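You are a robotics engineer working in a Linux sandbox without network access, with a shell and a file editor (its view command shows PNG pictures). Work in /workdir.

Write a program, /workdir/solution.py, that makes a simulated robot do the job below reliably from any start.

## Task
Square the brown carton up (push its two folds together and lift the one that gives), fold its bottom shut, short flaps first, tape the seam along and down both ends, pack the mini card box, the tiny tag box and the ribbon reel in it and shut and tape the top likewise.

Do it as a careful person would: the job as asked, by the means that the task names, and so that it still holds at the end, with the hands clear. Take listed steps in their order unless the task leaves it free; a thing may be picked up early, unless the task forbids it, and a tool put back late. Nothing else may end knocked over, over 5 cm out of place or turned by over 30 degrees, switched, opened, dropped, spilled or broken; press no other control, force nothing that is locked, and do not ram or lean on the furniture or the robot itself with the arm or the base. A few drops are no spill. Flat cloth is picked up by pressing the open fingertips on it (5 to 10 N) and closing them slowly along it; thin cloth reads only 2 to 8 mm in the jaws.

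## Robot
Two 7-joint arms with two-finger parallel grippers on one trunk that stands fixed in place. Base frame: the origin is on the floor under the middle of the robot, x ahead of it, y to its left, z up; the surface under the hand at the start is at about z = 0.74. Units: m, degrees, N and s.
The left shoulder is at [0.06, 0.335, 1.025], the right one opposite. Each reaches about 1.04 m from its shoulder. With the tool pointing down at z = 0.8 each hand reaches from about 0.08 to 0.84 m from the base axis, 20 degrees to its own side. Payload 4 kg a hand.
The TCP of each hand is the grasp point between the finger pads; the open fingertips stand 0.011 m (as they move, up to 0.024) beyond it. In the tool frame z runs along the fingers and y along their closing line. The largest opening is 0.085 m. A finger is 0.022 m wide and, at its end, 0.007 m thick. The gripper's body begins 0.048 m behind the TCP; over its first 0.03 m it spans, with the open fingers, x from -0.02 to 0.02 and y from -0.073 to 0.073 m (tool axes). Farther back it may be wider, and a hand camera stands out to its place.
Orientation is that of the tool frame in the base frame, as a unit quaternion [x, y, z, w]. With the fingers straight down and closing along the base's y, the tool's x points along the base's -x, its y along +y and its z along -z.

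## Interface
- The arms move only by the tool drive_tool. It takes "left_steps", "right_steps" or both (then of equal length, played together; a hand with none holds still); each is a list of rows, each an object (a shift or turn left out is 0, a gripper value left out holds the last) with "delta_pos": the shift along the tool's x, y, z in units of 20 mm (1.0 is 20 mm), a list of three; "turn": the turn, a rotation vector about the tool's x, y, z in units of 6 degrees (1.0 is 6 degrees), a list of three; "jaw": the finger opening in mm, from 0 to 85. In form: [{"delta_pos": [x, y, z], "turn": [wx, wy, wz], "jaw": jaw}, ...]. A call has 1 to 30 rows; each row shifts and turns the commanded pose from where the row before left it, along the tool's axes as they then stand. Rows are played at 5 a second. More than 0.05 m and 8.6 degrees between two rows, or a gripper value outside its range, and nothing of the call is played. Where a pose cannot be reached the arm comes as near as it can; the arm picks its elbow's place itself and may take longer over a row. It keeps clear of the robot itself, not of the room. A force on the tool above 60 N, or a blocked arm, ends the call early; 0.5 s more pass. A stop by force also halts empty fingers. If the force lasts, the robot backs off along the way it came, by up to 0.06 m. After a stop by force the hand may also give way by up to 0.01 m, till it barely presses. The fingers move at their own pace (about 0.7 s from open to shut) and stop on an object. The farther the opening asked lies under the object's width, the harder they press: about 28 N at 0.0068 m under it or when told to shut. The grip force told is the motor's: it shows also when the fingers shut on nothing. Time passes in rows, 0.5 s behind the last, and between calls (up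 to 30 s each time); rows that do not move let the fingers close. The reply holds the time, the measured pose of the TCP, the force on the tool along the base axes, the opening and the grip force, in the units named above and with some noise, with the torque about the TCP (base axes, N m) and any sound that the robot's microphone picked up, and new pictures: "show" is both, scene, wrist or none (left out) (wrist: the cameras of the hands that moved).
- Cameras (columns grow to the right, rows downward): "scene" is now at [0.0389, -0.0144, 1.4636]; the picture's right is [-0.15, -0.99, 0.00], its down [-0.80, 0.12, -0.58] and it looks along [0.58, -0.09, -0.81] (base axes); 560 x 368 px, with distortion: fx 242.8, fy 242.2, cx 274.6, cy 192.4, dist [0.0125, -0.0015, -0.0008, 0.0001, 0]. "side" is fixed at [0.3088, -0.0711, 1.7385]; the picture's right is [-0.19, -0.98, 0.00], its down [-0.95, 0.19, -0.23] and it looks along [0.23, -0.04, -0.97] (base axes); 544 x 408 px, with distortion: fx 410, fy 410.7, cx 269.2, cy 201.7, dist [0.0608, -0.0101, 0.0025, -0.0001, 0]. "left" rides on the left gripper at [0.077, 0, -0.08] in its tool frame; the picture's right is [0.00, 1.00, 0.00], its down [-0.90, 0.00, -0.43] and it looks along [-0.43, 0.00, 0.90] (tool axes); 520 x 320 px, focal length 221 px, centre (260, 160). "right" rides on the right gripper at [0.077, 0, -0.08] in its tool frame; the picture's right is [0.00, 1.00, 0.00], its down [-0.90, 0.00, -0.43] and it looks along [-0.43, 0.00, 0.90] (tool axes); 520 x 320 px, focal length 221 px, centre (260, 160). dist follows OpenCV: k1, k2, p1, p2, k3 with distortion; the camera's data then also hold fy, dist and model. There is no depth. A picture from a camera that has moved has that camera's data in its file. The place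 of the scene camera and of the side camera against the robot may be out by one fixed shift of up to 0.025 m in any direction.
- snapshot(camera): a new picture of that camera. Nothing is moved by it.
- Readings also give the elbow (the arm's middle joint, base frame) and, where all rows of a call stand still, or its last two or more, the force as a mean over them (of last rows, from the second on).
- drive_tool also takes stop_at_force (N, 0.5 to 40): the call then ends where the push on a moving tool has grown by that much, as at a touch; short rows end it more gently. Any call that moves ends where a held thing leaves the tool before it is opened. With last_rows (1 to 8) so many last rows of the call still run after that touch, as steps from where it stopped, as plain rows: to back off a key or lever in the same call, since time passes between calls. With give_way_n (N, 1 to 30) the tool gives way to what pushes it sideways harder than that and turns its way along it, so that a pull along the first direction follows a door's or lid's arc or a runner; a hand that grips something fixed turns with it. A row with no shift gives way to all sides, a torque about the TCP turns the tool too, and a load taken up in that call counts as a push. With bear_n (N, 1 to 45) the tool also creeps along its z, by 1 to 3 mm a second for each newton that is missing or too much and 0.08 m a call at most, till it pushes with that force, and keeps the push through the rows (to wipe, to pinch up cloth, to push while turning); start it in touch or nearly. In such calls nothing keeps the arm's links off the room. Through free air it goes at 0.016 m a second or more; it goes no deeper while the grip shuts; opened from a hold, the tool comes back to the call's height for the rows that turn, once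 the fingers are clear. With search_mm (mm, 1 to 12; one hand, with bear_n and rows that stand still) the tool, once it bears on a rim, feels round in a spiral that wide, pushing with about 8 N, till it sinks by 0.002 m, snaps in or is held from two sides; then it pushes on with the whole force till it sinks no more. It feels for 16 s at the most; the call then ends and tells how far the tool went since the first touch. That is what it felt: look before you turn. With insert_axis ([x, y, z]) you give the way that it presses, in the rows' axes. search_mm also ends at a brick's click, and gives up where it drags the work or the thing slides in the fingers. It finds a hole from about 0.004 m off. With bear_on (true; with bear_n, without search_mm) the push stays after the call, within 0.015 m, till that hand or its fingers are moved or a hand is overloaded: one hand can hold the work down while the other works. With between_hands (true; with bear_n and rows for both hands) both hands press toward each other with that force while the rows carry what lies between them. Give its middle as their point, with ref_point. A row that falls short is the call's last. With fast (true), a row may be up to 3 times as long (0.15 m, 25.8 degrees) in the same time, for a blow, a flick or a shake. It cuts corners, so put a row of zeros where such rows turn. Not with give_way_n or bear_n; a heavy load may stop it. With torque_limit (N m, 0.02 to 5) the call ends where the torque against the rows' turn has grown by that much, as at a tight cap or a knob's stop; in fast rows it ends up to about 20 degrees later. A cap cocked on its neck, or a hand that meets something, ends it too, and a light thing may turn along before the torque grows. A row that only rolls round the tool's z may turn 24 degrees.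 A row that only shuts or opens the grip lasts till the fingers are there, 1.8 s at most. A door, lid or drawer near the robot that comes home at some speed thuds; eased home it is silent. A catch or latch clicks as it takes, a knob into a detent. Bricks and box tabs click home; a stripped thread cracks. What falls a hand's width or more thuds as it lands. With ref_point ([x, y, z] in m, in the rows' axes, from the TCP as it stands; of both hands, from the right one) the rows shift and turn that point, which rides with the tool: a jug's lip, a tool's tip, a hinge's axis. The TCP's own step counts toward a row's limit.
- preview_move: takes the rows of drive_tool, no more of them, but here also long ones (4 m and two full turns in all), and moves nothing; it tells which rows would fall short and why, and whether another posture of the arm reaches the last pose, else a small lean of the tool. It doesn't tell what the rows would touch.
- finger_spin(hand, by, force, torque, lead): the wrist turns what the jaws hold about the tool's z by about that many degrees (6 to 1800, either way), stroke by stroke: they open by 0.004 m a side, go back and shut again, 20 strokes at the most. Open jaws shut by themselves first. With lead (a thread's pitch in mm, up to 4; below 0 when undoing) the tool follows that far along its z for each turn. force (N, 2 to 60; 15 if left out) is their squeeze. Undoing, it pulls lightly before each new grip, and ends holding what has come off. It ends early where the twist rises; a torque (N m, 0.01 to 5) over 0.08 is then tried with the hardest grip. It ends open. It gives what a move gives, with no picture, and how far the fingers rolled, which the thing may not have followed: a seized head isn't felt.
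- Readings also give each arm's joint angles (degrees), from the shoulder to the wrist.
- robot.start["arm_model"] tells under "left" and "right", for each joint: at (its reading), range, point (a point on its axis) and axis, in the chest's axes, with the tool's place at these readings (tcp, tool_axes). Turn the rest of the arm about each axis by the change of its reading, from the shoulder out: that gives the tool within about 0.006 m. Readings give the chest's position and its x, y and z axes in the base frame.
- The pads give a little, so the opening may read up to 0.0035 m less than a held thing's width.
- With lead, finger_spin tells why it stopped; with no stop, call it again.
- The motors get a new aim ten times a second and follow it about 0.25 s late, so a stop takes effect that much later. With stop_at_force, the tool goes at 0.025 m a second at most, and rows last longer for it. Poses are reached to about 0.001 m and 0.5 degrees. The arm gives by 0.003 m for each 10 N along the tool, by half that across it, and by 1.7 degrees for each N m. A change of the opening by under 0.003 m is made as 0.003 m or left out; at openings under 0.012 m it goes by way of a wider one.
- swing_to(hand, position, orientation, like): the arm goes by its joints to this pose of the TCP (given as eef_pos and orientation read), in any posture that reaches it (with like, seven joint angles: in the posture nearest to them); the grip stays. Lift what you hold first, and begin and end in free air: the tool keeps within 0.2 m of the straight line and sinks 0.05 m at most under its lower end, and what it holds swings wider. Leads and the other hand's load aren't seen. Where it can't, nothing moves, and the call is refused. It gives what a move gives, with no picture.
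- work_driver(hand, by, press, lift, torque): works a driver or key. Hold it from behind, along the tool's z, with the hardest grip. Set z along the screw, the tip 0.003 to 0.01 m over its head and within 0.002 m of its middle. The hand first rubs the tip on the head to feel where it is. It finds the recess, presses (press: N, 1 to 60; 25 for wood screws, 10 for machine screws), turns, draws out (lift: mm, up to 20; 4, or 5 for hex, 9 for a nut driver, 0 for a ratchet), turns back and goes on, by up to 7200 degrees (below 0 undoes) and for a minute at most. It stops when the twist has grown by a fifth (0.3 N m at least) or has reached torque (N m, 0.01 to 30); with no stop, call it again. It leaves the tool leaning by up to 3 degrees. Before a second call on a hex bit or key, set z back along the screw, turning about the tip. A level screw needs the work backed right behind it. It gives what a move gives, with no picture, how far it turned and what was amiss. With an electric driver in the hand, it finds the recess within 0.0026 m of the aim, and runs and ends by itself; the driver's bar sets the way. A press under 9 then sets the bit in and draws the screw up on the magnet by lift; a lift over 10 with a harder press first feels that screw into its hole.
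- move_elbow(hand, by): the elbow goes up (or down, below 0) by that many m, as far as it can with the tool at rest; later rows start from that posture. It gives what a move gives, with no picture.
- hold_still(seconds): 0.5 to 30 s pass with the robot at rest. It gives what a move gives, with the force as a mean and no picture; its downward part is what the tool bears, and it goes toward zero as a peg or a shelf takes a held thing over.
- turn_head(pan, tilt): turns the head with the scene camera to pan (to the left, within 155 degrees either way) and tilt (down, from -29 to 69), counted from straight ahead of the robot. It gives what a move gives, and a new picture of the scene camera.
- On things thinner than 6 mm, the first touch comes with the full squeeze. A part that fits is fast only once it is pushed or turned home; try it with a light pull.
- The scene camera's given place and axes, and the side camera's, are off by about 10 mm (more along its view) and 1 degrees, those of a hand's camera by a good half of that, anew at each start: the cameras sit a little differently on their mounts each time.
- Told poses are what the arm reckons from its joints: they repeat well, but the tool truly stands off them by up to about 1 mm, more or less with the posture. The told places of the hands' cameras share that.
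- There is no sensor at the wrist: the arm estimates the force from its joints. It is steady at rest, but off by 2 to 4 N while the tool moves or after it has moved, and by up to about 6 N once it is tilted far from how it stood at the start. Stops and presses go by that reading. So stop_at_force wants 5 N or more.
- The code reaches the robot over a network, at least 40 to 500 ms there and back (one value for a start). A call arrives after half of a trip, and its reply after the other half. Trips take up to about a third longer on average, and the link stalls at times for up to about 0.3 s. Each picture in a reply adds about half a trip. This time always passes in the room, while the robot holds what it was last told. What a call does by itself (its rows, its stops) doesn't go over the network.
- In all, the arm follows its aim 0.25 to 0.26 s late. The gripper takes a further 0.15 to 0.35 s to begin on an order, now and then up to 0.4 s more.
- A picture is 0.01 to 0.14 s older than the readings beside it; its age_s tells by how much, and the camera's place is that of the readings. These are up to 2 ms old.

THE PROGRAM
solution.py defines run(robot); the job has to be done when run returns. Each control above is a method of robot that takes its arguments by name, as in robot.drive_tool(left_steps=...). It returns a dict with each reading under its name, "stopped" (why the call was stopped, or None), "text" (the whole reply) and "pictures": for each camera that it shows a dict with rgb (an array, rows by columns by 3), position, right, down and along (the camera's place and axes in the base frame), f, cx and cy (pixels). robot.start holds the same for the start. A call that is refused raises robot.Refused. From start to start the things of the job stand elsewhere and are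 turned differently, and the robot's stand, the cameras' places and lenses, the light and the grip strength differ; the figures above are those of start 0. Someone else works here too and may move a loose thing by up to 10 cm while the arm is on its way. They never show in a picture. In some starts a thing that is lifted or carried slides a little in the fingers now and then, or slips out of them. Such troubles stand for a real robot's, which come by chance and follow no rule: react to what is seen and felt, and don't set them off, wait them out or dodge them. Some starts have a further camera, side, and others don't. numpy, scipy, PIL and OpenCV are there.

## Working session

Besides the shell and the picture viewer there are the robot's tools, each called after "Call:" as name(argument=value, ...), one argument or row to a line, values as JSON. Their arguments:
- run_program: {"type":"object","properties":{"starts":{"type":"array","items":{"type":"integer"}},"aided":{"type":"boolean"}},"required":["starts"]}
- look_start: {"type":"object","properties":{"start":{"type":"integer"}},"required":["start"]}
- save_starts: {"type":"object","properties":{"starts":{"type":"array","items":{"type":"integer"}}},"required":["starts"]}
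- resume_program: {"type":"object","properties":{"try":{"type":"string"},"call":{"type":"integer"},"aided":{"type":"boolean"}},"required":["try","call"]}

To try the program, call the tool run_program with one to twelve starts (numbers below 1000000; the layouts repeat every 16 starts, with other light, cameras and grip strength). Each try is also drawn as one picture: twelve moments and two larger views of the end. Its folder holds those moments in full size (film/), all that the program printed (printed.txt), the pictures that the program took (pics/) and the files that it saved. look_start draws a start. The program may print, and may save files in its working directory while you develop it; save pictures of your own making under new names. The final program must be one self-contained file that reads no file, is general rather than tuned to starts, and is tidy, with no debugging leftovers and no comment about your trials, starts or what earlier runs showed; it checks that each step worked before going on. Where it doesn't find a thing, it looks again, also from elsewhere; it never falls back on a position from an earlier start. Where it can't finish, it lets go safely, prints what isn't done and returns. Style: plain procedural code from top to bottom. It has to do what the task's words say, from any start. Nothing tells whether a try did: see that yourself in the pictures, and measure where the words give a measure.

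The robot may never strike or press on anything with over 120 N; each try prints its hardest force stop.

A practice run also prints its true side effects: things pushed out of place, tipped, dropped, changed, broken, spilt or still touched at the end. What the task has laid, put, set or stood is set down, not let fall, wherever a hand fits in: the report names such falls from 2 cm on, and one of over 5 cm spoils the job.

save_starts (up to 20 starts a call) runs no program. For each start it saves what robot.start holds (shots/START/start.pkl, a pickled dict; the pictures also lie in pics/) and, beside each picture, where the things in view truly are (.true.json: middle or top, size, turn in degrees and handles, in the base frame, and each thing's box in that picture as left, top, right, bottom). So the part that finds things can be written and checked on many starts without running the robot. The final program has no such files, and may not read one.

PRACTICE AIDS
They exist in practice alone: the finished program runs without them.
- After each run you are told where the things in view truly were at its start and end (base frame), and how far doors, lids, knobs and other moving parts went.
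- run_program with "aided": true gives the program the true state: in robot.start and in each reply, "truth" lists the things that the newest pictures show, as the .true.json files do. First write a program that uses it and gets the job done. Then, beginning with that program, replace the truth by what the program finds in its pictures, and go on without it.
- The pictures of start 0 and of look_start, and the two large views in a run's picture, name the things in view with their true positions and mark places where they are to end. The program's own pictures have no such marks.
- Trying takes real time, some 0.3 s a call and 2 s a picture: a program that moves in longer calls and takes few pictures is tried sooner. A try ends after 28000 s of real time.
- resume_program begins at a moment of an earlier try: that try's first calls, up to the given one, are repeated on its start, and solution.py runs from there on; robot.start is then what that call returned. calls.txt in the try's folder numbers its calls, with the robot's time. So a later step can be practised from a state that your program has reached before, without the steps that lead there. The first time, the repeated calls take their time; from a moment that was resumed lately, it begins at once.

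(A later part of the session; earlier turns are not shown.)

```bash
cd /workdir; cat p1_move.py
```

```text
"""Squares a flat carton up, tapes its bottom, packs three things in it and tapes its top.

Units are m, degrees and N, in the robot's base frame. A pose is (position, rotation matrix) and
may carry a finger opening in mm as a third member. A way is a list of poses.
"""
import functools
import itertools

import cv2
import numpy as np
from scipy.spatial.transform import Rotation

TABLE = 0.74
CARTON, GUN, REEL = "brown carton", "tape gun", "ribbon reel"
LENGTH, WIDTH, HEIGHT, FLAP, CARD, SLOT = 0.19, 0.135, 0.091, 0.068, 0.0035, 0.003
ITEMS = {"mini card box": (0.09, 0.055, 0.032), "tiny tag box": (0.075, 0.05, 0.028), REEL: (0.052, 0.052, 0.026)}

# The gun's axes: along the handle to the nose, toward the roll, and out of its upper side.
GUN_GRIP = np.array([-0.053, -0.017, -0.002])
GUN_ROLL = np.array([0.0353, 0.01, 0.0])
GUN_ROLLER = np.array([0.1415, -0.0505, 0.0])
GUN_BLADE = np.array([0.1305, -0.0245, 0.0])
GUN_END = np.array([-0.136, -0.0165, 0.0])
GUN_THICKNESS, HANDLE_WIDTH, HANDLE_THICKNESS, ROLLER_RADIUS = 0.058, 0.022, 0.026, 0.012
GUN_SLANT = 34  # by so much the nose hangs down in the fingers

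# How a thing may rest after a fall: rolled about its length, and with its front end down, by so many degrees.
RESTS = {GUN: ((180, -4), (-90, 48.5), (-90, -21.6), (90, -7)), REEL: ((90, 0),),
         "mini card box": ((90, 0), (0, 90)), "tiny tag box": ((90, 0), (0, 90))}

ATTEMPTS = 5
HANDS = ("left", "right")
UP = np.array([0.0, 0.0, 1.0])
DOWN = np.diag([-1.0, 1.0, -1.0])
SWING_HEIGHT = 1.09
GRASP_LEAN = 14
ELBOW = {"left": -15, "right": -65}  # joint 3, as it suits the work
LOWEST_ELBOW = 104  # joint 2, beyond which the elbow comes near the table

DIRECTIONS = 12  # of the lines that are told apart in a picture
CELL = 0.004
GRID = np.dstack(np.meshgrid(np.arange(0.12, 0.92, CELL), np.arange(-1.0, 0.5, CELL), TABLE, indexing="ij"))
# The lowest and highest brightness, red over green and green over blue, as logarithms against the table's wood.
COLOURS = {"card": ((-0.6, -0.02, -0.04), (-0.13, 0.17, 0.2)),
           "white": ((-0.35, -0.3, -0.6), (9, 0.0, -0.12)),
           "teal": ((-9, -9, -0.7), (9, -0.3, 0.1)),
           "crimson": ((-9, 0.08, -9), (9, 9, -0.24)),
           "red": ((-9, 0.3, -0.3), (9, 9, 0.1)),
           "orange": ((-9, 0.08, 0.05), (9, 0.45, 9)),
           "yellow": ((-0.8, -0.15, 0.15), (9, 0.11, 9))}

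state = {}


class Trouble(Exception):
    """A move or a look went wrong; the step may be tried again."""


# ---------------------------------------------------------------- geometry

def vec(*numbers):
    return np.array(numbers, float)


def at_height(point, z):
    return vec(point[0], point[1], z)


def unit(v):
    return v / np.linalg.norm(v)


def about(axis, angle):
    return Rotation.from_rotvec(unit(np.asarray(axis, float)) * np.radians(angle)).as_matrix()


def yawed(angle):
    return about(UP, angle)


def pitched(angle):
    return about((0, 1, 0), angle)


def heading(angle):
    return vec(cos(angle), sin(angle), 0)


def sin(angle):
    return np.sin(np.radians(angle))


def cos(angle):
    return np.cos(np.radians(angle))


def wrapped(angle, period=360):
    return (angle + period / 2) % period - period / 2


def angle_between(first, second):
    return np.degrees(Rotation.from_matrix(first.T @ second).magnitude())


def same_place(a, b, shift, turn, period=360):
    return np.linalg.norm(a["centre"] - b["centre"]) < shift and abs(wrapped(a["yaw"] - b["yaw"], period)) < turn


def between(a, b, share):
    turn = Rotation.from_matrix(a[1].T @ b[1]).as_rotvec()
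    return (a[0] + (b[0] - a[0]) * share, a[1] @ Rotation.from_rotvec(turn * share).as_matrix(), *b[2:])


def rows_needed(a, b, step, turn):
    return max(1, int(np.ceil(max(np.linalg.norm(b[0] - a[0]) / step, angle_between(a[1], b[1]) / turn) - 1e-6)))


def shifted(pose, by):
    return (pose[0] + by, *pose[1:])


def hand_axes(camera_side, lean_side=None, lean=0):
    """Fingers down, the camera toward camera_side, then the wrist leaning toward lean_side."""
    upright = np.column_stack([camera_side, np.cross(-UP, camera_side), -UP])
    return upright if lean_side is None else about(np.cross(UP, lean_side), lean) @ upright


def tip_length(gap):
    """How far the fingertips stand beyond the TCP at an opening in mm."""
    return 0.011 + 0.0533 * (np.sqrt(1 - ((gap / 2000 - 0.005) / 0.057) ** 2) - 0.753)


def touching(point, normal, axes, gap=0):
    """The pose in which the fingertips' foremost edge lies at a point of a face."""
    edge = -np.clip(axes[:, :2].T @ normal / 0.15, -1, 1) * (0.010, gap / 2000 + 0.006)
    return point - axes[:, :2] @ edge - axes[:, 2] * (tip_length(gap) - 0.001), axes, gap


# ---------------------------------------------------------------- the arms' model

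def load_arms(start):
    chest = vec(*start["chest position"])
    state["arms"] = {}
    for hand, arm in start["arm_model"].items():
        limits = np.array(arm["range"], float)
        state["arms"][hand] = {
            "at": vec(*arm["at"]), "low": limits[:, 0], "high": limits[:, 1],
            "axes": [unit(vec(*axis)) for axis in arm["axis"]], "points": np.array(arm["point"]) + chest,
            "tcp": arm["tcp"] + chest, "tool": Rotation.from_matrix(np.array(arm["tool_axes"]).T).as_matrix()}


def shoulder(hand):
    return state["arms"][hand]["points"][1]


def forward(hand, joints):
    """The tool's position and axes, and each joint's point and axis."""
    arm = state["arms"][hand]
    turns = Rotation.from_rotvec(arm["axes"] * np.radians(joints - arm["at"])[:, None]).as_matrix()
    rotation, offset, points, axes = np.eye(3), np.zeros(3), [], []
    for axis, point, turn in zip(arm["axes"], arm["points"], turns):
        points.append(rotation @ point + offset)
        axes.append(rotation @ axis)
        offset = offset + rotation @ (point - turn @ point)
        rotation = rotation @ turn
    return rotation @ arm["tcp"] + offset, rotation @ arm["tool"], np.array(points), np.array(axes)


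def inverse(hand, pose, joints, easing=0):
    """The joint angles nearest to the given ones that reach a pose, or None.

    The first rounds, so many as easing tells, also draw the joints from their limits and set the elbow.
    """
    arm = state["arms"][hand]
    middle, half = (arm["low"] + arm["high"]) / 2, (arm["high"] - arm["low"]) / 2
    for count in range(easing + 10):
        tcp, tool, points, axes = forward(hand, joints)
        error = np.r_[pose[0] - tcp, 0.3 * Rotation.from_matrix(pose[1] @ tool.T).as_rotvec()]
        jacobian = np.vstack([np.cross(axes, tcp - points).T, 0.3 * axes.T])
        solver = jacobian.T @ np.linalg.inv(jacobian @ jacobian.T + 1e-4 * np.eye(6))
        change = solver @ error
        if count < easing:
            comfort = -30 * ((joints - middle) / half) ** 7 / half
            comfort[2] -= 0.01 * (joints[2] - ELBOW[hand])
            change += (np.eye(7) - solver @ jacobian) @ comfort
        elif np.linalg.norm(error) < 5e-4:
            break
        change *= 0.4 / max(0.4, np.abs(change).max())
        joints = np.clip(joints + np.degrees(change), arm["low"], arm["high"])
    return joints if np.linalg.norm(error) < 0.002 else None


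def follow(hand, joints, way):
    """The least leeway of any joint along a way (-1: it can't be followed) and the last posture.

    A joint that has to whirl round, as near a straight wrist, counts as having little.
    """
    arm, margin = state["arms"][hand], 90
    for a, b in zip(way, way[1:]):
        count = rows_needed(a, b, 0.04, 10)
        for i in range(count):
            before, joints = joints, inverse(hand, between(a, b, (i + 1) / count), joints)
            if joints is None or joints[1] > LOWEST_ELBOW:
                return -1, None
            margin = min(margin, (joints - arm["low"]).min(), (arm["high"] - joints).min(),
                         300 / (1 + np.abs(joints - before).max()))
    return margin, joints


def merit(hand, joints, approach, way):
    """How well a posture suits an approach and the way behind it; below 0 it doesn't do."""
    margin, joints = follow(hand, joints, approach)
    if margin >= 0:
        margin = min(margin, follow(hand, joints, way)[0])
    if margin < 8:
        return margin
    return min(margin, 16) + 8 * (joints[5] > 0) + np.clip(12 - 0.4 * abs(joints[2] - ELBOW[hand]), 0, 8)


def postures(hand, pose):
    """The distinct elbow-up postures that reach a pose."""
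    found = []
    for wrist, roll in itertools.product(((10, 70), (-90, 60), (90, 60), (100, -60), (-100, -60)), (-110, 0, 110)):
        joints = inverse(hand, pose, vec(0 if hand == "left" else -20, 45, ELBOW[hand], 90, *wrist, roll), 24)
        if (joints is not None and joints[1] > -25 and abs(joints[2] - ELBOW[hand]) < 60
                and all(np.abs(joints - other).max() > 40 for other in found)):
            found.append(joints)
    return found


# ---------------------------------------------------------------- moving

def note(reply):
    state["readings"].update(reply)
    state["sounds"] += "".join(line for line in reply["text"].splitlines() if line.startswith("heard"))
    return reply


def reading(hand, name):
    return np.array(state["readings"][f"{hand}_{name}"], float)


def measured(hand):
    return reading(hand, "eef_pos"), Rotation.from_quat(reading(hand, "orientation")).as_matrix()


def aimed(hand):
    return state["aim"][hand]


def gap(hand):
    return 1000 * float(reading(hand, "finger_gap"))


def check_loads():
    for hand, (name, width) in list(state["loads"].items()):
        if gap(hand) < width - 3.5:
            del state["loads"][hand]
            raise Trouble(f"the {name} has slipped out of the fingers")


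def wait(seconds):
    while seconds > 0:
        note(state["robot"].hold_still(seconds=max(0.5, min(30, seconds))))
        seconds -= 30
    check_loads()


def heard(sound):
    return sound in state["sounds"]


def row(a, b):
    step = {"delta_pos": (a[1].T @ (b[0] - a[0]) / 0.02).tolist(),
            "turn": (np.degrees(Rotation.from_matrix(a[1].T @ b[1]).as_rotvec()) / 6).tolist()}
    if len(b) > 2:
        step["jaw"] = float(b[2])
    return step


def go(ways, step=0.04, turn=8.0, feel=None, loosely=False):
    """Plays each hand's way, pose for pose together.

    With feel (N) it ends at a touch, and loosely it ends where an arm falls short; it then returns True.
    """
    options, state["sounds"] = {"stop_at_force": feel} if feel else {}, ""
    while all(ways.values()):
        legs = {hand: list(zip([aimed(hand)] + way, way)) for hand, way in ways.items()}
        counts = np.max([[rows_needed(a, b, step, turn) for a, b in leg] for leg in legs.values()], axis=0)
        ways = {hand: [between(a, b, (i + 1) / n) for (a, b), n in zip(leg, counts) for i in range(n)]
                for hand, leg in legs.items()}
        played = min(30, int(counts.sum()))
        rows = {f"{hand}_steps": [row(a, b) for a, b in zip([aimed(hand)] + way, way[:played])]
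                for hand, way in ways.items()}
        reply = note(state["robot"].drive_tool(**rows, **options))
        stopped = reply["stopped"] or ""
        short = [hand for hand, way in ways.items() if fell_short(hand, way[played - 1], reply)]
        state["aim"].update({hand: way[played - 1][:2] for hand, way in ways.items()})
        state["aim"].update({hand: measured(hand) for hand in (HANDS if stopped else ways if short else ())})
        check_loads()
        if "left the tool" in stopped:
            played = int(stopped.split("row ")[1].split()[0].strip(":,")) - 1
        elif (stopped and feel) or (short and loosely and not stopped):
            return True
        elif stopped or short:
            raise Trouble(stopped or f"the {short[0]} arm fell short")
        ways = {hand: way[played:] for hand, way in ways.items()}
    return False


def fell_short(hand, pose, reply):
    position, axes = measured(hand)
    return np.linalg.norm(position - pose[0]) > 0.025 or angle_between(axes, pose[1]) > 7


def move(hand, *way, **options):
    return go({hand: list(way)}, **options)


def move_both(pose_of, stations, **options):
    """Moves both hands through pose_of(hand, *station) for each station."""
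    return go({hand: [pose_of(hand, *station) for station in stations] for hand in HANDS}, **options)


def set_jaws(hand, opening):
    move(hand, (*aimed(hand), opening))


def settle(hand):
    """In free air: makes up for what the hand stands off its aim, as it does after a stop."""
    goal, (position, axes) = aimed(hand), measured(hand)
    if np.linalg.norm(position - goal[0]) > 0.0015 or angle_between(axes, goal[1]) > 0.7:
        state["aim"][hand] = position, axes
        move(hand, goal)


def wrench(hand):
    return np.r_[reading(hand, "force"), reading(hand, "ft_torque")]


def push_at(hand, point, normal, unloaded):
    """How hard the hand, or what it holds, bears on a face at a point."""
    noise = np.repeat((1.2, 0.12), 3)
    pattern = np.r_[normal, np.cross(point - measured(hand)[0], normal)] / noise
    return pattern @ ((wrench(hand) - unloaded) / noise) / (pattern @ pattern)


def raised(hand, pose, height=SWING_HEIGHT):
    """A pose above all that stands on the table, drawn toward the shoulder where the reach asks for it."""
    position = at_height(pose[0], max(pose[0][2], height))
    wrist = position - 0.31 * pose[1][:, 2] - shoulder(hand)
    span = np.hypot(*wrist[:2])
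    room = np.sqrt(max(0.645 ** 2 - wrist[2] ** 2, 0.06))
    return (position + at_height(wrist, 0) * (np.clip(span, 0.24, room) / span - 1), *pose[1:])


def direct_way(hand, pose, height):
    return [raised(hand, aimed(hand), height), raised(hand, pose, height), pose]


def best_posture(hand, way, height=SWING_HEIGHT):
    """The merit of the posture that suits a way best, and that posture (None: the arm goes on as it stands)."""
    joints, arrive = reading(hand, "joint angles"), raised(hand, way[0])
    direct = merit(hand, joints, [aimed(hand), *direct_way(hand, way[0], height)], way)
    options = [(direct + 3 * (direct >= 0), direct, None)]
    if direct < 28:
        for posture in postures(hand, arrive):
            worth = merit(hand, posture, [arrive, way[0]], way)
            options.append((worth - 0.002 * np.abs(posture - joints).sum() * (worth > 2), worth, posture))
    return max(options, key=lambda option: option[0])[1:]


def reach(hand, way, height=SWING_HEIGHT):
    """Brings the hand from above to the way's first pose, in a posture from which it can follow the rest."""
    worth, posture = best_posture(hand, way, height)
    if worth < 0:
        raise Trouble(f"the {hand} arm can't reach its work")
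    if posture is None:
        move(hand, *direct_way(hand, way[0], height))
    else:
        if aimed(hand)[0][2] < SWING_HEIGHT - 0.01:
            move(hand, raised(hand, aimed(hand)), loosely=True)
        swing(hand, raised(hand, way[0]), posture)
        move(hand, way[0])
    settle(hand)


def swing(hand, pose, posture):
    """Changes the arm's posture on the way to a pose; the wrist is flipped in stages that keep the hand high."""
    joints = reading(hand, "joint angles")
    flips = abs(posture[4] - joints[4]) > 90
    stages = [joints + (posture - joints) * share for share in (0.33, 0.67) if flips]
    for stage in stages:
        while forward(hand, stage)[0][2] < SWING_HEIGHT - 0.02:
            stage[1] -= 2
    for like, goal in zip(stages + [posture], [forward(hand, stage) for stage in stages] + [pose]):
        try:
            reply = note(state["robot"].swing_to(hand=hand, position=goal[0].tolist(), like=like.tolist(),
                                                 orientation=Rotation.from_matrix(goal[1]).as_quat().tolist()))
        except state["robot"].Refused as refusal:
            raise Trouble(str(refusal))
        state["aim"][hand] = measured(hand) if reply["stopped"] else goal[:2]
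        check_loads()
        if reply["stopped"]:
            raise Trouble(reply["stopped"])


def park(hand):
    """Takes the hand to its own side, out of the scene camera's view of the table."""
    if hand == "left":
        reach(hand, [(vec(0.36, 0.30, SWING_HEIGHT), yawed(135) @ DOWN)])
    else:
        reach(hand, [(vec(0.36, -0.60, SWING_HEIGHT), yawed(180) @ DOWN)])


def viewpoint(hand, target, distance, turn=0):
    """A pose that points at a target from above; the camera faces away from the shoulder, then turns."""
    outward = at_height(target - shoulder(hand), 0)
    lean = np.clip(130 * (np.linalg.norm(outward) - 0.40), -15, 32)
    axes = hand_axes(yawed(turn) @ unit(outward), -unit(outward), lean)
    return target - distance * axes[:, 2], axes, 85
```

```bash
cd /workdir; sed -n 1,420p p3_job.py
```

```text
# ---------------------------------------------------------------- choosing room on the table

def clearance(centre, yaw, half_length, half_width, discs):
    """The gap between a rectangle and the nearest of the discs (x, y, radius)."""
    local = np.abs((discs[:, :2] - centre[:2]) @ yawed(yaw)[:2, :2]) - (half_length, half_width)
    return (np.linalg.norm(np.maximum(local, 0), axis=1) + np.minimum(local.max(axis=1), 0) - discs[:, 2]).min()


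def lack(room, wanted):
    return max(0.0, wanted - room)


def discs_on(thing, spots):
    return [(*(thing["centre"] + yawed(thing["yaw"]) @ vec(x, y, 0))[:2], radius) for x, y, radius in spots]


def footprint(thing):
    if thing["name"] == GUN:
        return discs_on(thing, ((-0.14, -0.017, 0.016), (-0.10, -0.017, 0.02), (-0.06, -0.017, 0.02),
                                (0.037, 0.0075, 0.058), (0.10, -0.03, 0.025), (0.14, -0.05, 0.016)))
    length, width, _ = ITEMS[thing["name"]]
    return discs_on(thing, [(side * (length - width) / 2, 0, width * (0.6 if length > width else 0.5)) for side in (-1, 1)])


def off_carton(box, discs):
    return clearance(box["centre"], box["yaw"], LENGTH / 2 + CARD, WIDTH / 2 + CARD, np.array(discs))


def loose_things(but=None):
    return np.array([disc for name, thing in state["things"].items() if name != but for disc in footprint(thing)])


def squaring_place(flat):
    """The middle and yaw at which the flat carton is best squared: where it lies, if there is room."""
    discs, middle, yaw = loose_things(), flat["centre"], wrapped(flat["yaw"] + 90) - 90

    def cost(shift, new_yaw):
        centre, along, across = middle + shift, heading(new_yaw), heading(new_yaw + 90)
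        crowding = sum(lack(clearance(middle + shift * share, yaw + (new_yaw - yaw) * share ** 2,
                                      0.165, 0.114, discs), 0.002) for share in np.linspace(0.125, 1, 8)) / 4
        crowding += lack(clearance(centre - 0.182 * along, new_yaw, 0.018, 0.033, discs), 0.003)
        crowding += lack(clearance(centre + 0.19 * along, new_yaw, 0.025, 0.07, discs), 0.005)
        crowding += sum(lack(table_room(centre + x * along + y * across), room)
                        for x, y, room in ((-0.17, 0, 0.02), (0, -0.08, 0), (-0.16, 0.114, 0), (0.16, 0.114, 0.01)))
        for hand, x in (("left", -0.17), ("right", 0.16)):
            span = np.linalg.norm((centre + x * along - shoulder(hand))[:2])
            crowding += lack(span, 0.30) + lack(0.60, span)
        effort = np.linalg.norm(shift) + 0.001 * abs(new_yaw - yaw)
        best_yaw = -93 + 70 * ((centre + WIDTH / 2 * along)[1] + 0.22)
        return crowding + 0.002 * lack(13, abs(new_yaw - best_yaw)) + 0.03 * effort + 0.002 * (effort > 0)

    options = itertools.product([vec(x, y, 0) for x in np.arange(-5, 6) * 0.02 for y in np.arange(-8, 6) * 0.015],
                                (yaw, -82, -92, -102))
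    shift, new_yaw = min(options, key=lambda option: cost(*option))
    return middle + shift, new_yaw


def working_place():
    """Where the carton stands for the rest of the job, and the yaw of its seam.

    The right arm can draw the gun over it only along a line that passes just outside its shoulder.
    """
    discs, places = loose_things(), []
    for span, bearing, skew in itertools.product(np.arange(0.42, 0.485, 0.01), range(8, 34, 2), (4, 6, 8, 10, 12)):
        centre, yaw = at_height(shoulder("right"), 0) + span * heading(bearing), 180 + bearing + skew
        roll, wrist = centre - 0.18 * heading(yaw), centre - 0.15 * heading(yaw) + 0.26 * heading(yaw + 90)
        cost = lack(clearance(centre, 0, 0, 0, discs), 0.125) + lack(table_room(centre), 0.13)
        cost += lack(table_room(roll), -0.005) + lack(table_room(wrist), -0.08)
        cost += 0.1 * abs(span - 0.45) + 0.0001 * abs(bearing - 16) + 0.001 * abs(skew - 8 + 150 * (span - 0.45))
        places.append((cost, centre, yaw))
    return min(places, key=lambda place: place[0])[1:]


# ---------------------------------------------------------------- squaring the carton

def approach(box, ways):
    """Brings the hands over their work, and makes sure that the carton still stands as it did."""
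    for hand, way in ways.items():
        reach(hand, way)
    glance(box, *ways)


def slide_flat(flat, middle, yaw):
    """Slides the flat carton over the table under the fingertips of both hands."""
    start, start_yaw = flat["centre"], wrapped(flat["yaw"] + 90) - 90

    def pose(hand, share, lift):
        along = heading(start_yaw + (yaw - start_yaw) * share ** 2)
        outward, top = (along, 0.0117) if hand == "right" else (-along, 0.0085)
        point = at_height(start + (middle - start) * share + 0.115 * outward, TABLE + top + lift)
        ahead = at_height(point - shoulder(hand), 0)
        return touching(point, UP, hand_axes(-along, unit(ahead), np.clip(130 * (0.40 - np.linalg.norm(ahead)), 0, 18)))

    approach(flat, {hand: [pose(hand, 0, 0.06), pose(hand, 0, 0), pose(hand, 1, 0)] for hand in HANDS})
    move_both(pose, [(0, 0.01)], step=0.02)
    move_both(pose, [(0, -0.005)], step=0.004)
    move_both(pose, [(share, -0.005) for share in np.linspace(0.1, 1, 10)], step=0.008, turn=4)
    move_both(pose, [(1, 0.05)], step=0.02)
    return {**flat, "centre": middle, "yaw": yaw}


def square_up(flat):
    """Pushes the two folds together, lifts the right one and bends the walls past square, so that they stay."""
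    along, across, opened = heading(flat["yaw"]), heading(flat["yaw"] + 90), flat["angle"]
    left_fold = at_height(flat["centre"], TABLE) - along * (LENGTH + WIDTH * cos(opened)) / 2

    def fingers(hand, x, z, lean):
        outward = 1 if hand == "right" else -1
        axes = about(across, outward * lean) @ yawed(flat["yaw"]) @ DOWN
        edge = left_fold + x * along + z * UP
        return edge - axes[:, 2] * tip_length(50) - outward * 0.011 * axes[:, 0], axes, 50

    def slide(angle):
        return WIDTH * max(0, cos(opened) - cos(min(angle, 90))) if angle > 16 else 0

    def stop(angle, lean, back=0.0, lift=0.0):
        x = 0.0015 + slide(angle) - 0.003 * sin(angle) * (angle > 16) * (1 if angle < 60 else 0.7)
        return fingers("left", x - back, 0.0012 + 0.022 * sin(lean) + lift, lean)

    def arc(angle, press, lift=0.0):
        radius = WIDTH - press
        return fingers("right", slide(angle) + LENGTH + radius * cos(angle), CARD + radius * sin(angle) + lift, 8)

    first = max(opened, 2)
    approach(flat, {"left": [stop(0, 6, 0.011, 0.06), stop(0, 6), stop(90, 22)],
                    "right": [arc(first, -0.015, 0.06), arc(first, 0), arc(90, 0), arc(137, 0)]})
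    if go({"left": [stop(0, 6, 0.011, 0.01)], "right": [arc(first, -0.015, 0.01)]}, step=0.008, feel=10):
        raise Trouble("something lies beside a fold")
    go({"left": [stop(0, 6, 0.007), stop(0, 6)], "right": [arc(first, -0.010), arc(first, 0.004)]}, step=0.004)
    for angle, press in ((4, 0.008), (8, 0.012), (12, 0.015), (16, 0.015)):
        if angle > opened:
            move("right", arc(angle, press), step=0.005)
    for angle, lean, press in ((22, 6, 0.011), (30, 6, 0.010), (45, 6, 0.008), (60, 10, 0.007), (70, 16, 0.006),
                               (80, 20, 0.006), (90, 22, 0.006)):
        if angle > opened:
            go({"left": [stop(angle, lean)], "right": [arc(angle, press)]}, step=0.008, turn=5)
    move("left", stop(90, 22, 0.03), stop(90, 20, 0.06, 0.1), stop(90, 20, 0.18, 0.22))
    for angle, press in ((100, 0.004), (110, 0.002), (120, -0.001), (130, -0.002), (137, -0.002)):
        move("right", arc(angle, press), step=0.008)
    wait(100)
    move("right", arc(120, -0.001), arc(110, 0.002), arc(100, 0.003), arc(88, 0.002), step=0.008)
    move("right", arc(88, -0.02), step=0.004)
    move("right", arc(88, -0.02, 0.08))
    return {"stand": "lying", "centre": at_height(left_fold + along * (slide(90) + LENGTH / 2), 0),
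            "yaw": flat["yaw"], "angle": 87}


def square(flat):
    """Squares the flat carton up, where there is room for that."""
    middle, yaw = squaring_place(flat)
    goal = {"centre": middle, "yaw": yaw}
    if flat["angle"] < 10 and not same_place(flat, goal, 0.005, 3):
        flat = find_box(slide_flat(flat, middle, yaw))
        if not same_place(flat, goal, 0.025, 8):
            raise Trouble("the flat carton didn't slide along")
    return square_up(flat)


# ---------------------------------------------------------------- moving the squared carton

def carry(box, start, end, half, rolls, tilts):
    """Squeezes the carton between the shut fingertips of both hands, rolls it about that line and sets it down.

    start and end are the point midway between the fingertips and the yaw of the line from left to right.
    Of the rolls, and of the tilts by which the fingers point down, those that suit the arms are taken.
    """
    def tip(hand, first, tilt, roll, point, yaw, rolled, tilted, out):
        inward, angle = heading(yaw) * (1 if hand == "left" else -1), first + rolled * roll
        level = about(heading(yaw), angle) @ np.column_stack([UP, np.cross(inward, UP), inward])
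        edge = (0.011 * abs(cos(angle)) + 0.007 * abs(sin(angle))) * UP
        tilting = about(np.cross(UP, inward), tilted * tilt)
        return point - inward * (half + out) + edge - tilting @ (edge + 0.024 * inward), tilting @ level, 0

    def plan(hand, roll):
        return max((best_posture(hand, [tip(hand, *hold, roll, *station) for station in whole])[0], hold)
                   for hold in itertools.product((90, -90), tilts))

    def pose(hand, *station):
        return tip(hand, *plans[roll][hand][1], roll, *station)

    (source, yaw), (target, new_yaw), squeeze = start, end, -0.005
    if rolls == (0,):
        aloft = [(source + 0.02 * UP, yaw, 0, 1), (target + 0.02 * UP, new_yaw, 1, 1)]
    else:
        free, free_yaw = vec(0.47, -0.16, TABLE + 0.19), new_yaw + wrapped(-88 - new_yaw) / 2
        aloft = [(at_height(source, free[2]), yaw, 0, 1), (free, free_yaw, 0, 1), (free, free_yaw, 0, 0),
                 (free, free_yaw, 0.5, 0), (free, free_yaw, 1, 0), (free, free_yaw, 1, 1),
                 (at_height(target, free[2]), new_yaw, 1, 1)]
    aloft = [(*station, squeeze) for station in aloft]
    down, away = (target - 0.002 * UP, new_yaw, 1, 1), (target + 0.15 * UP, new_yaw, 1, 1, 0.04)
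    whole = [(source + 0.13 * UP, yaw, 0, 1, 0.04), (source, yaw, 0, 1, 0.025), (source, yaw, 0, 1, squeeze), *aloft,
             (*down, squeeze), (*down, 0.03), away]
    plans = {roll: {hand: plan(hand, roll) for hand in HANDS} for roll in rolls}
    roll = max(rolls, key=lambda roll: min(plans[roll].values()))
    approach(box, {hand: [pose(hand, *station) for station in whole] for hand in HANDS})
    move_both(pose, whole[1:2], step=0.025)
    move_both(pose, whole[2:3], step=0.004)
    try:
        move_both(pose, aloft + [(target + 0.008 * UP, new_yaw, 1, 1, squeeze)], step=0.012, turn=5.5)
    except Trouble:
        go({hand: [(at_height(aimed(hand)[0], TABLE + 0.08), aimed(hand)[1])] for hand in HANDS}, step=0.008, feel=8, loosely=True)
        raise
    move_both(pose, [(*down, squeeze), (*down, 0.012)], step=0.003)
    move_both(pose, whole[-2:])


def stand_up(box):
    """Stands the lying tube on its top flaps, where it has room to be turned."""
    place, _ = state["place"] = working_place()
    carry(box, (at_height(box["centre"], TABLE + 0.071), box["yaw"]), (at_height(place, TABLE + FLAP + HEIGHT / 2), -85),
          LENGTH / 2 + CARD, (-90,), (40,))
    return {"stand": "inverted", "centre": place, "yaw": 275, "angle": box["angle"], "flaps": (0, 0, 0, 0)}


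def turn_lengthwise(box):
    """Turns the standing tube by a long flap till its seam runs toward the robot."""
    place, travel = state["place"]
    centre, yaw = box["centre"], travel + wrapped(box["yaw"] - travel - 30, 180) + 30

    def pose(middle, now, z, opening):
        flap = middle + (WIDTH + CARD) / 2 * heading(now + 90)
        return at_height(flap, rim_height(box) + FLAP + z), yawed(now) @ DOWN, opening

    way = [pose(centre, now, -0.004, 0) for now in np.linspace(yaw, travel, 6)] + [pose(place, travel, -0.004, 0)]
    approach(box, {"right": [pose(centre, yaw, 0.05, 44), *way]})
    move("right", pose(centre, yaw, -0.005, 44), step=0.015)
    try:
        set_jaws("right", 0)
        move("right", *way[1:], step=0.01, turn=5)
    finally:
        set_jaws("right", 44)
    move("right", pose(place, travel, 0.06, 44))
    return {**box, "centre": place, "yaw": travel}


def turn_over(box):
    """Turns the carton onto its taped bottom."""
    place, travel = state["place"]
    carry(box, (at_height(box["centre"], TABLE + 0.084), box["yaw"] + 90), (at_height(place, TABLE + 0.079), travel + 90),
          WIDTH / 2 + CARD, (180, -180), (40, 52))
    return {"stand": "upright", "centre": place, "yaw": travel, "angle": 180 - box["angle"], "flaps": (0, 0, 0, 0)}


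def in_place(box):
    place, travel = state["place"]
    return same_place(box, {"centre": place, "yaw": travel}, 0.02, 6)


def put_in_place(box):
    place, travel = state["place"]
    if abs(wrapped(box["yaw"] - travel)) > 25 and max(np.abs(box["flaps"])) < 12:
        return turn_lengthwise(box)
    grip = rim_height(box) - 0.025
    carry(box, (at_height(box["centre"], grip), box["yaw"] + 90), (at_height(place, grip), travel + 90),
          WIDTH / 2 + CARD, (0,), (40, 52))
    return {**box, "centre": place, "yaw": travel}


# ---------------------------------------------------------------- folding the flaps

def on_flap(hinge, outward, angle, distance, axes, off=0.0):
    """The shut fingertips on the outer face of a flap that is folded in by an angle."""
    normal = outward * cos(angle) + UP * sin(angle)
    point = hinge + distance * (UP * cos(angle) - outward * sin(angle))
    return touching(point + normal * (CARD + off), normal, axes)


def fold_short_flaps(box):
    """Bends both short flaps past flat and holds them there till they keep the fold.

    Over the packed things they go down till they touch them.
    """
    rim, along, _ = box_frame(box)

    def pose(hand, angle, off=0.0, lift=0.0):
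        outward, axes = -along, hand_axes(-along, -along, np.interp(angle, (35, 80), (0, 14)))
        if hand == "left":
            outward, axes = along, about(along, np.interp(angle, (50, 130, 150), (28, 9, 4))) @ hand_axes(along, along, 12)
        return on_flap(rim + outward * LENGTH / 2 + (lift - 0.0045) * UP, outward, angle, 0.05, axes, off)

    first = min(box["flaps"][:2])
    deepest = 152 if box["stand"] == "inverted" else 146
    approach(box, {hand: [pose(hand, first, 0.02, 0.06), pose(hand, first), pose(hand, deepest)] for hand in HANDS[::-1]})
    move_both(pose, [(first, 0.02)], step=0.02)
    move_both(pose, [(angle,) for angle in np.linspace(first, deepest, 11)], step=0.008)
    wait(20)
    move_both(pose, [(angle,) for angle in np.linspace(deepest, 80, 5)] + [(60, 0, 0.07)], step=0.012)
    return {**box, "flaps": (88, 88, *box["flaps"][2:])}


def fold_long_flap(box, hand):
    """Folds the long flap on a hand's side flat and holds it, so that it springs back only part of the way.

    The other hand backs the carton meanwhile: two flaps folded at once would wedge the short ones between them.
    """
    rim, along, across = box_frame(box)
    axes = {"left": hand_axes(-along, -across, 40), "right": hand_axes(across, across, 30)}
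    side = HANDS.index(hand)
    other, first, outward = HANDS[1 - side], box["flaps"][2 + side], across * (2 * side - 1)

    def pose(angle, off=0.0, lift=0.0):
        return on_flap(rim + outward * WIDTH / 2 + lift * UP, outward, angle, 0.045, axes[hand], off)

    def backing(off, lift=0.0):
        return touching(rim - (WIDTH / 2 + CARD + off) * outward + (lift - 0.008) * UP, -outward, axes[other])

    arc, outside = [pose(angle) for angle in np.linspace(first, 88, 8)], pose(min(first, 0), 0.025, 0.06)
    ways = {hand: [outside, *arc], other: [backing(0.04, 0.1), backing(0.04), backing(0)]}
    approach(box, {either: ways[either] for either in HANDS})
    go({hand: [pose(first, 0.02)], other: [backing(0.04)]}, step=0.02)
    move(other, backing(0), step=0.008)
    jammed = move(hand, *arc, step=0.007, feel=30)
    if not jammed:
        move(hand, pose(90, -0.005), step=0.004)
        wait(20)
        move(hand, pose(75), pose(60), pose(45), step=0.015)
    go({hand: [pose(min(first, 30), 0.02, 0.02), outside], other: [backing(0.04), backing(0.04, 0.1)]}, step=0.02)
    if jammed:
        raise Trouble("a long flap jams on the short ones")
    return {**box, "flaps": np.where(np.arange(4) == 2 + side, 52, box["flaps"])}


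def fold_flaps(box):
    """Folds the short flaps till they lie flat enough, then the long ones over them."""
    if not in_place(box):
        box = find_box(put_in_place(box))
    for attempt in range(3):
        if max(box["flaps"][2:]) < 25 and (attempt == 0 or min(box["flaps"][:2]) < 80):
            box = find_box(fold_short_flaps(box))
    if max(box["flaps"][2:]) < 25 and min(box["flaps"][:2]) < 70:
        raise Trouble("a short flap doesn't stay folded")
    if box["flaps"][2] < 45:
        box = find_box(fold_long_flap(box, "left"))
    return fold_long_flap(box, "right") if box["flaps"][3] < 45 else box


def spread_long_flaps(box):
    """Bends both long flaps outward, to make room for the hand."""
    rim, along, across = box_frame(box)

    def pose(hand, angle, inside=0.0, lift=0.0):
        outward = across if hand == "right" else -across
        normal = outward * cos(angle) + UP * sin(angle)
        point = rim + outward * WIDTH / 2 + 0.05 * (UP * cos(angle) - outward * sin(angle)) + lift * UP
        return touching(point - normal * inside, -normal, hand_axes(across if hand == "right" else -along, outward, 15))

    approach(box, {hand: [pose(hand, 0, -0.02, 0.08), pose(hand, 0, 0.02), pose(hand, -50)] for hand in HANDS})
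    move_both(pose, [(0, 0.022, 0.04), (0, 0.022)], step=0.02)
    move_both(pose, [(0,), (-17,), (-34,), (-50,)], step=0.008)
    wait(2)
    move_both(pose, [(-20,), (0, 0.005, 0.01), (0, 0, 0.07), (0, -0.10, 0.12)], step=0.015)
    return {**box, "flaps": (0, 0, -25, -25)}


# ---------------------------------------------------------------- holding things

def grip(hand, name, grasp, width, squeeze):
    """Lowers the open fingers round a thing and closes them to so much under its width (both in mm)."""
    if move(hand, grasp, step=0.008, feel=10):
        raise Trouble(f"the fingers met something over the {name}")
    set_jaws(hand, width - squeeze)
    wait(0.5)
    if abs(gap(hand) - width + 0.5) > 2.2:
        set_jaws(hand, grasp[2])
        raise Trouble(f"the fingers didn't close on the {name}")
    state["loads"][hand] = name, width
    state["lifted"].add(name)


def let_go(hand, opening):
    state["loads"].pop(hand, None)
    set_jaws(hand, opening)
    wait(0.5)


# ---------------------------------------------------------------- taping

def gun_axes(travel, tilt):
    """The gun upright on the line of travel: nose down at tilt 0, and ahead of the handle above 0."""
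    along = heading(travel)
    nose, roll_side = along * sin(tilt) - UP * cos(tilt), -along * cos(tilt) - UP * sin(tilt)
    return np.column_stack([nose, roll_side, np.cross(nose, roll_side)])


def gun_grasp(gun):
    position, axes = thing_pose(gun)
    return position + axes @ GUN_GRIP, axes @ yawed(180) @ DOWN


def gun_rest(gun, slant=33):
    """Where the gun hangs between table and carton, low over its own place, with the fingers slanting down to it."""
    place = np.clip(gun["centre"][:2], (0.42, -0.5), (0.52, -0.44))
    return at_height(place, TABLE + 0.32 - 0.0009 * slant), gun_axes(185, 0) @ pitched(-slant) @ yawed(180) @ DOWN


def gun_rising(gun):
    """The way along which the gun turns in the fingers, by its weight, while its nose stays on the table."""
    grasp = gun_grasp(gun)
    return [shifted(grasp, 0.203 * (sin(slant) * UP + (1 - cos(slant)) * grasp[1][:, 0])) for slant in (11, 22, GUN_SLANT)]


def gun_leaving(gun):
    """The way on from there to the rest."""
    return [shifted(gun_rising(gun)[-1], 0.085 * UP), gun_rest(gun, 80), gun_rest(gun)]


def gun_way(gun):
    grasp = (*gun_grasp(gun), 50)
    return [shifted(grasp, 0.07 * UP), grasp, *gun_rising(gun), *gun_leaving(gun)]


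def handy(gun, box):
    """Whether the gun lies so that it can be taken for taping."""
    return (lies_flat(gun) and abs(wrapped(gun["yaw"])) < 50 and off_carton(box, discs_on(gun, [(*GUN_GRIP[:2], 0.07)])) > 0
            and off_carton(box, footprint(gun)) > 0.005 and best_posture("right", gun_way(gun))[0] > 2)


def laying_places(box):
```

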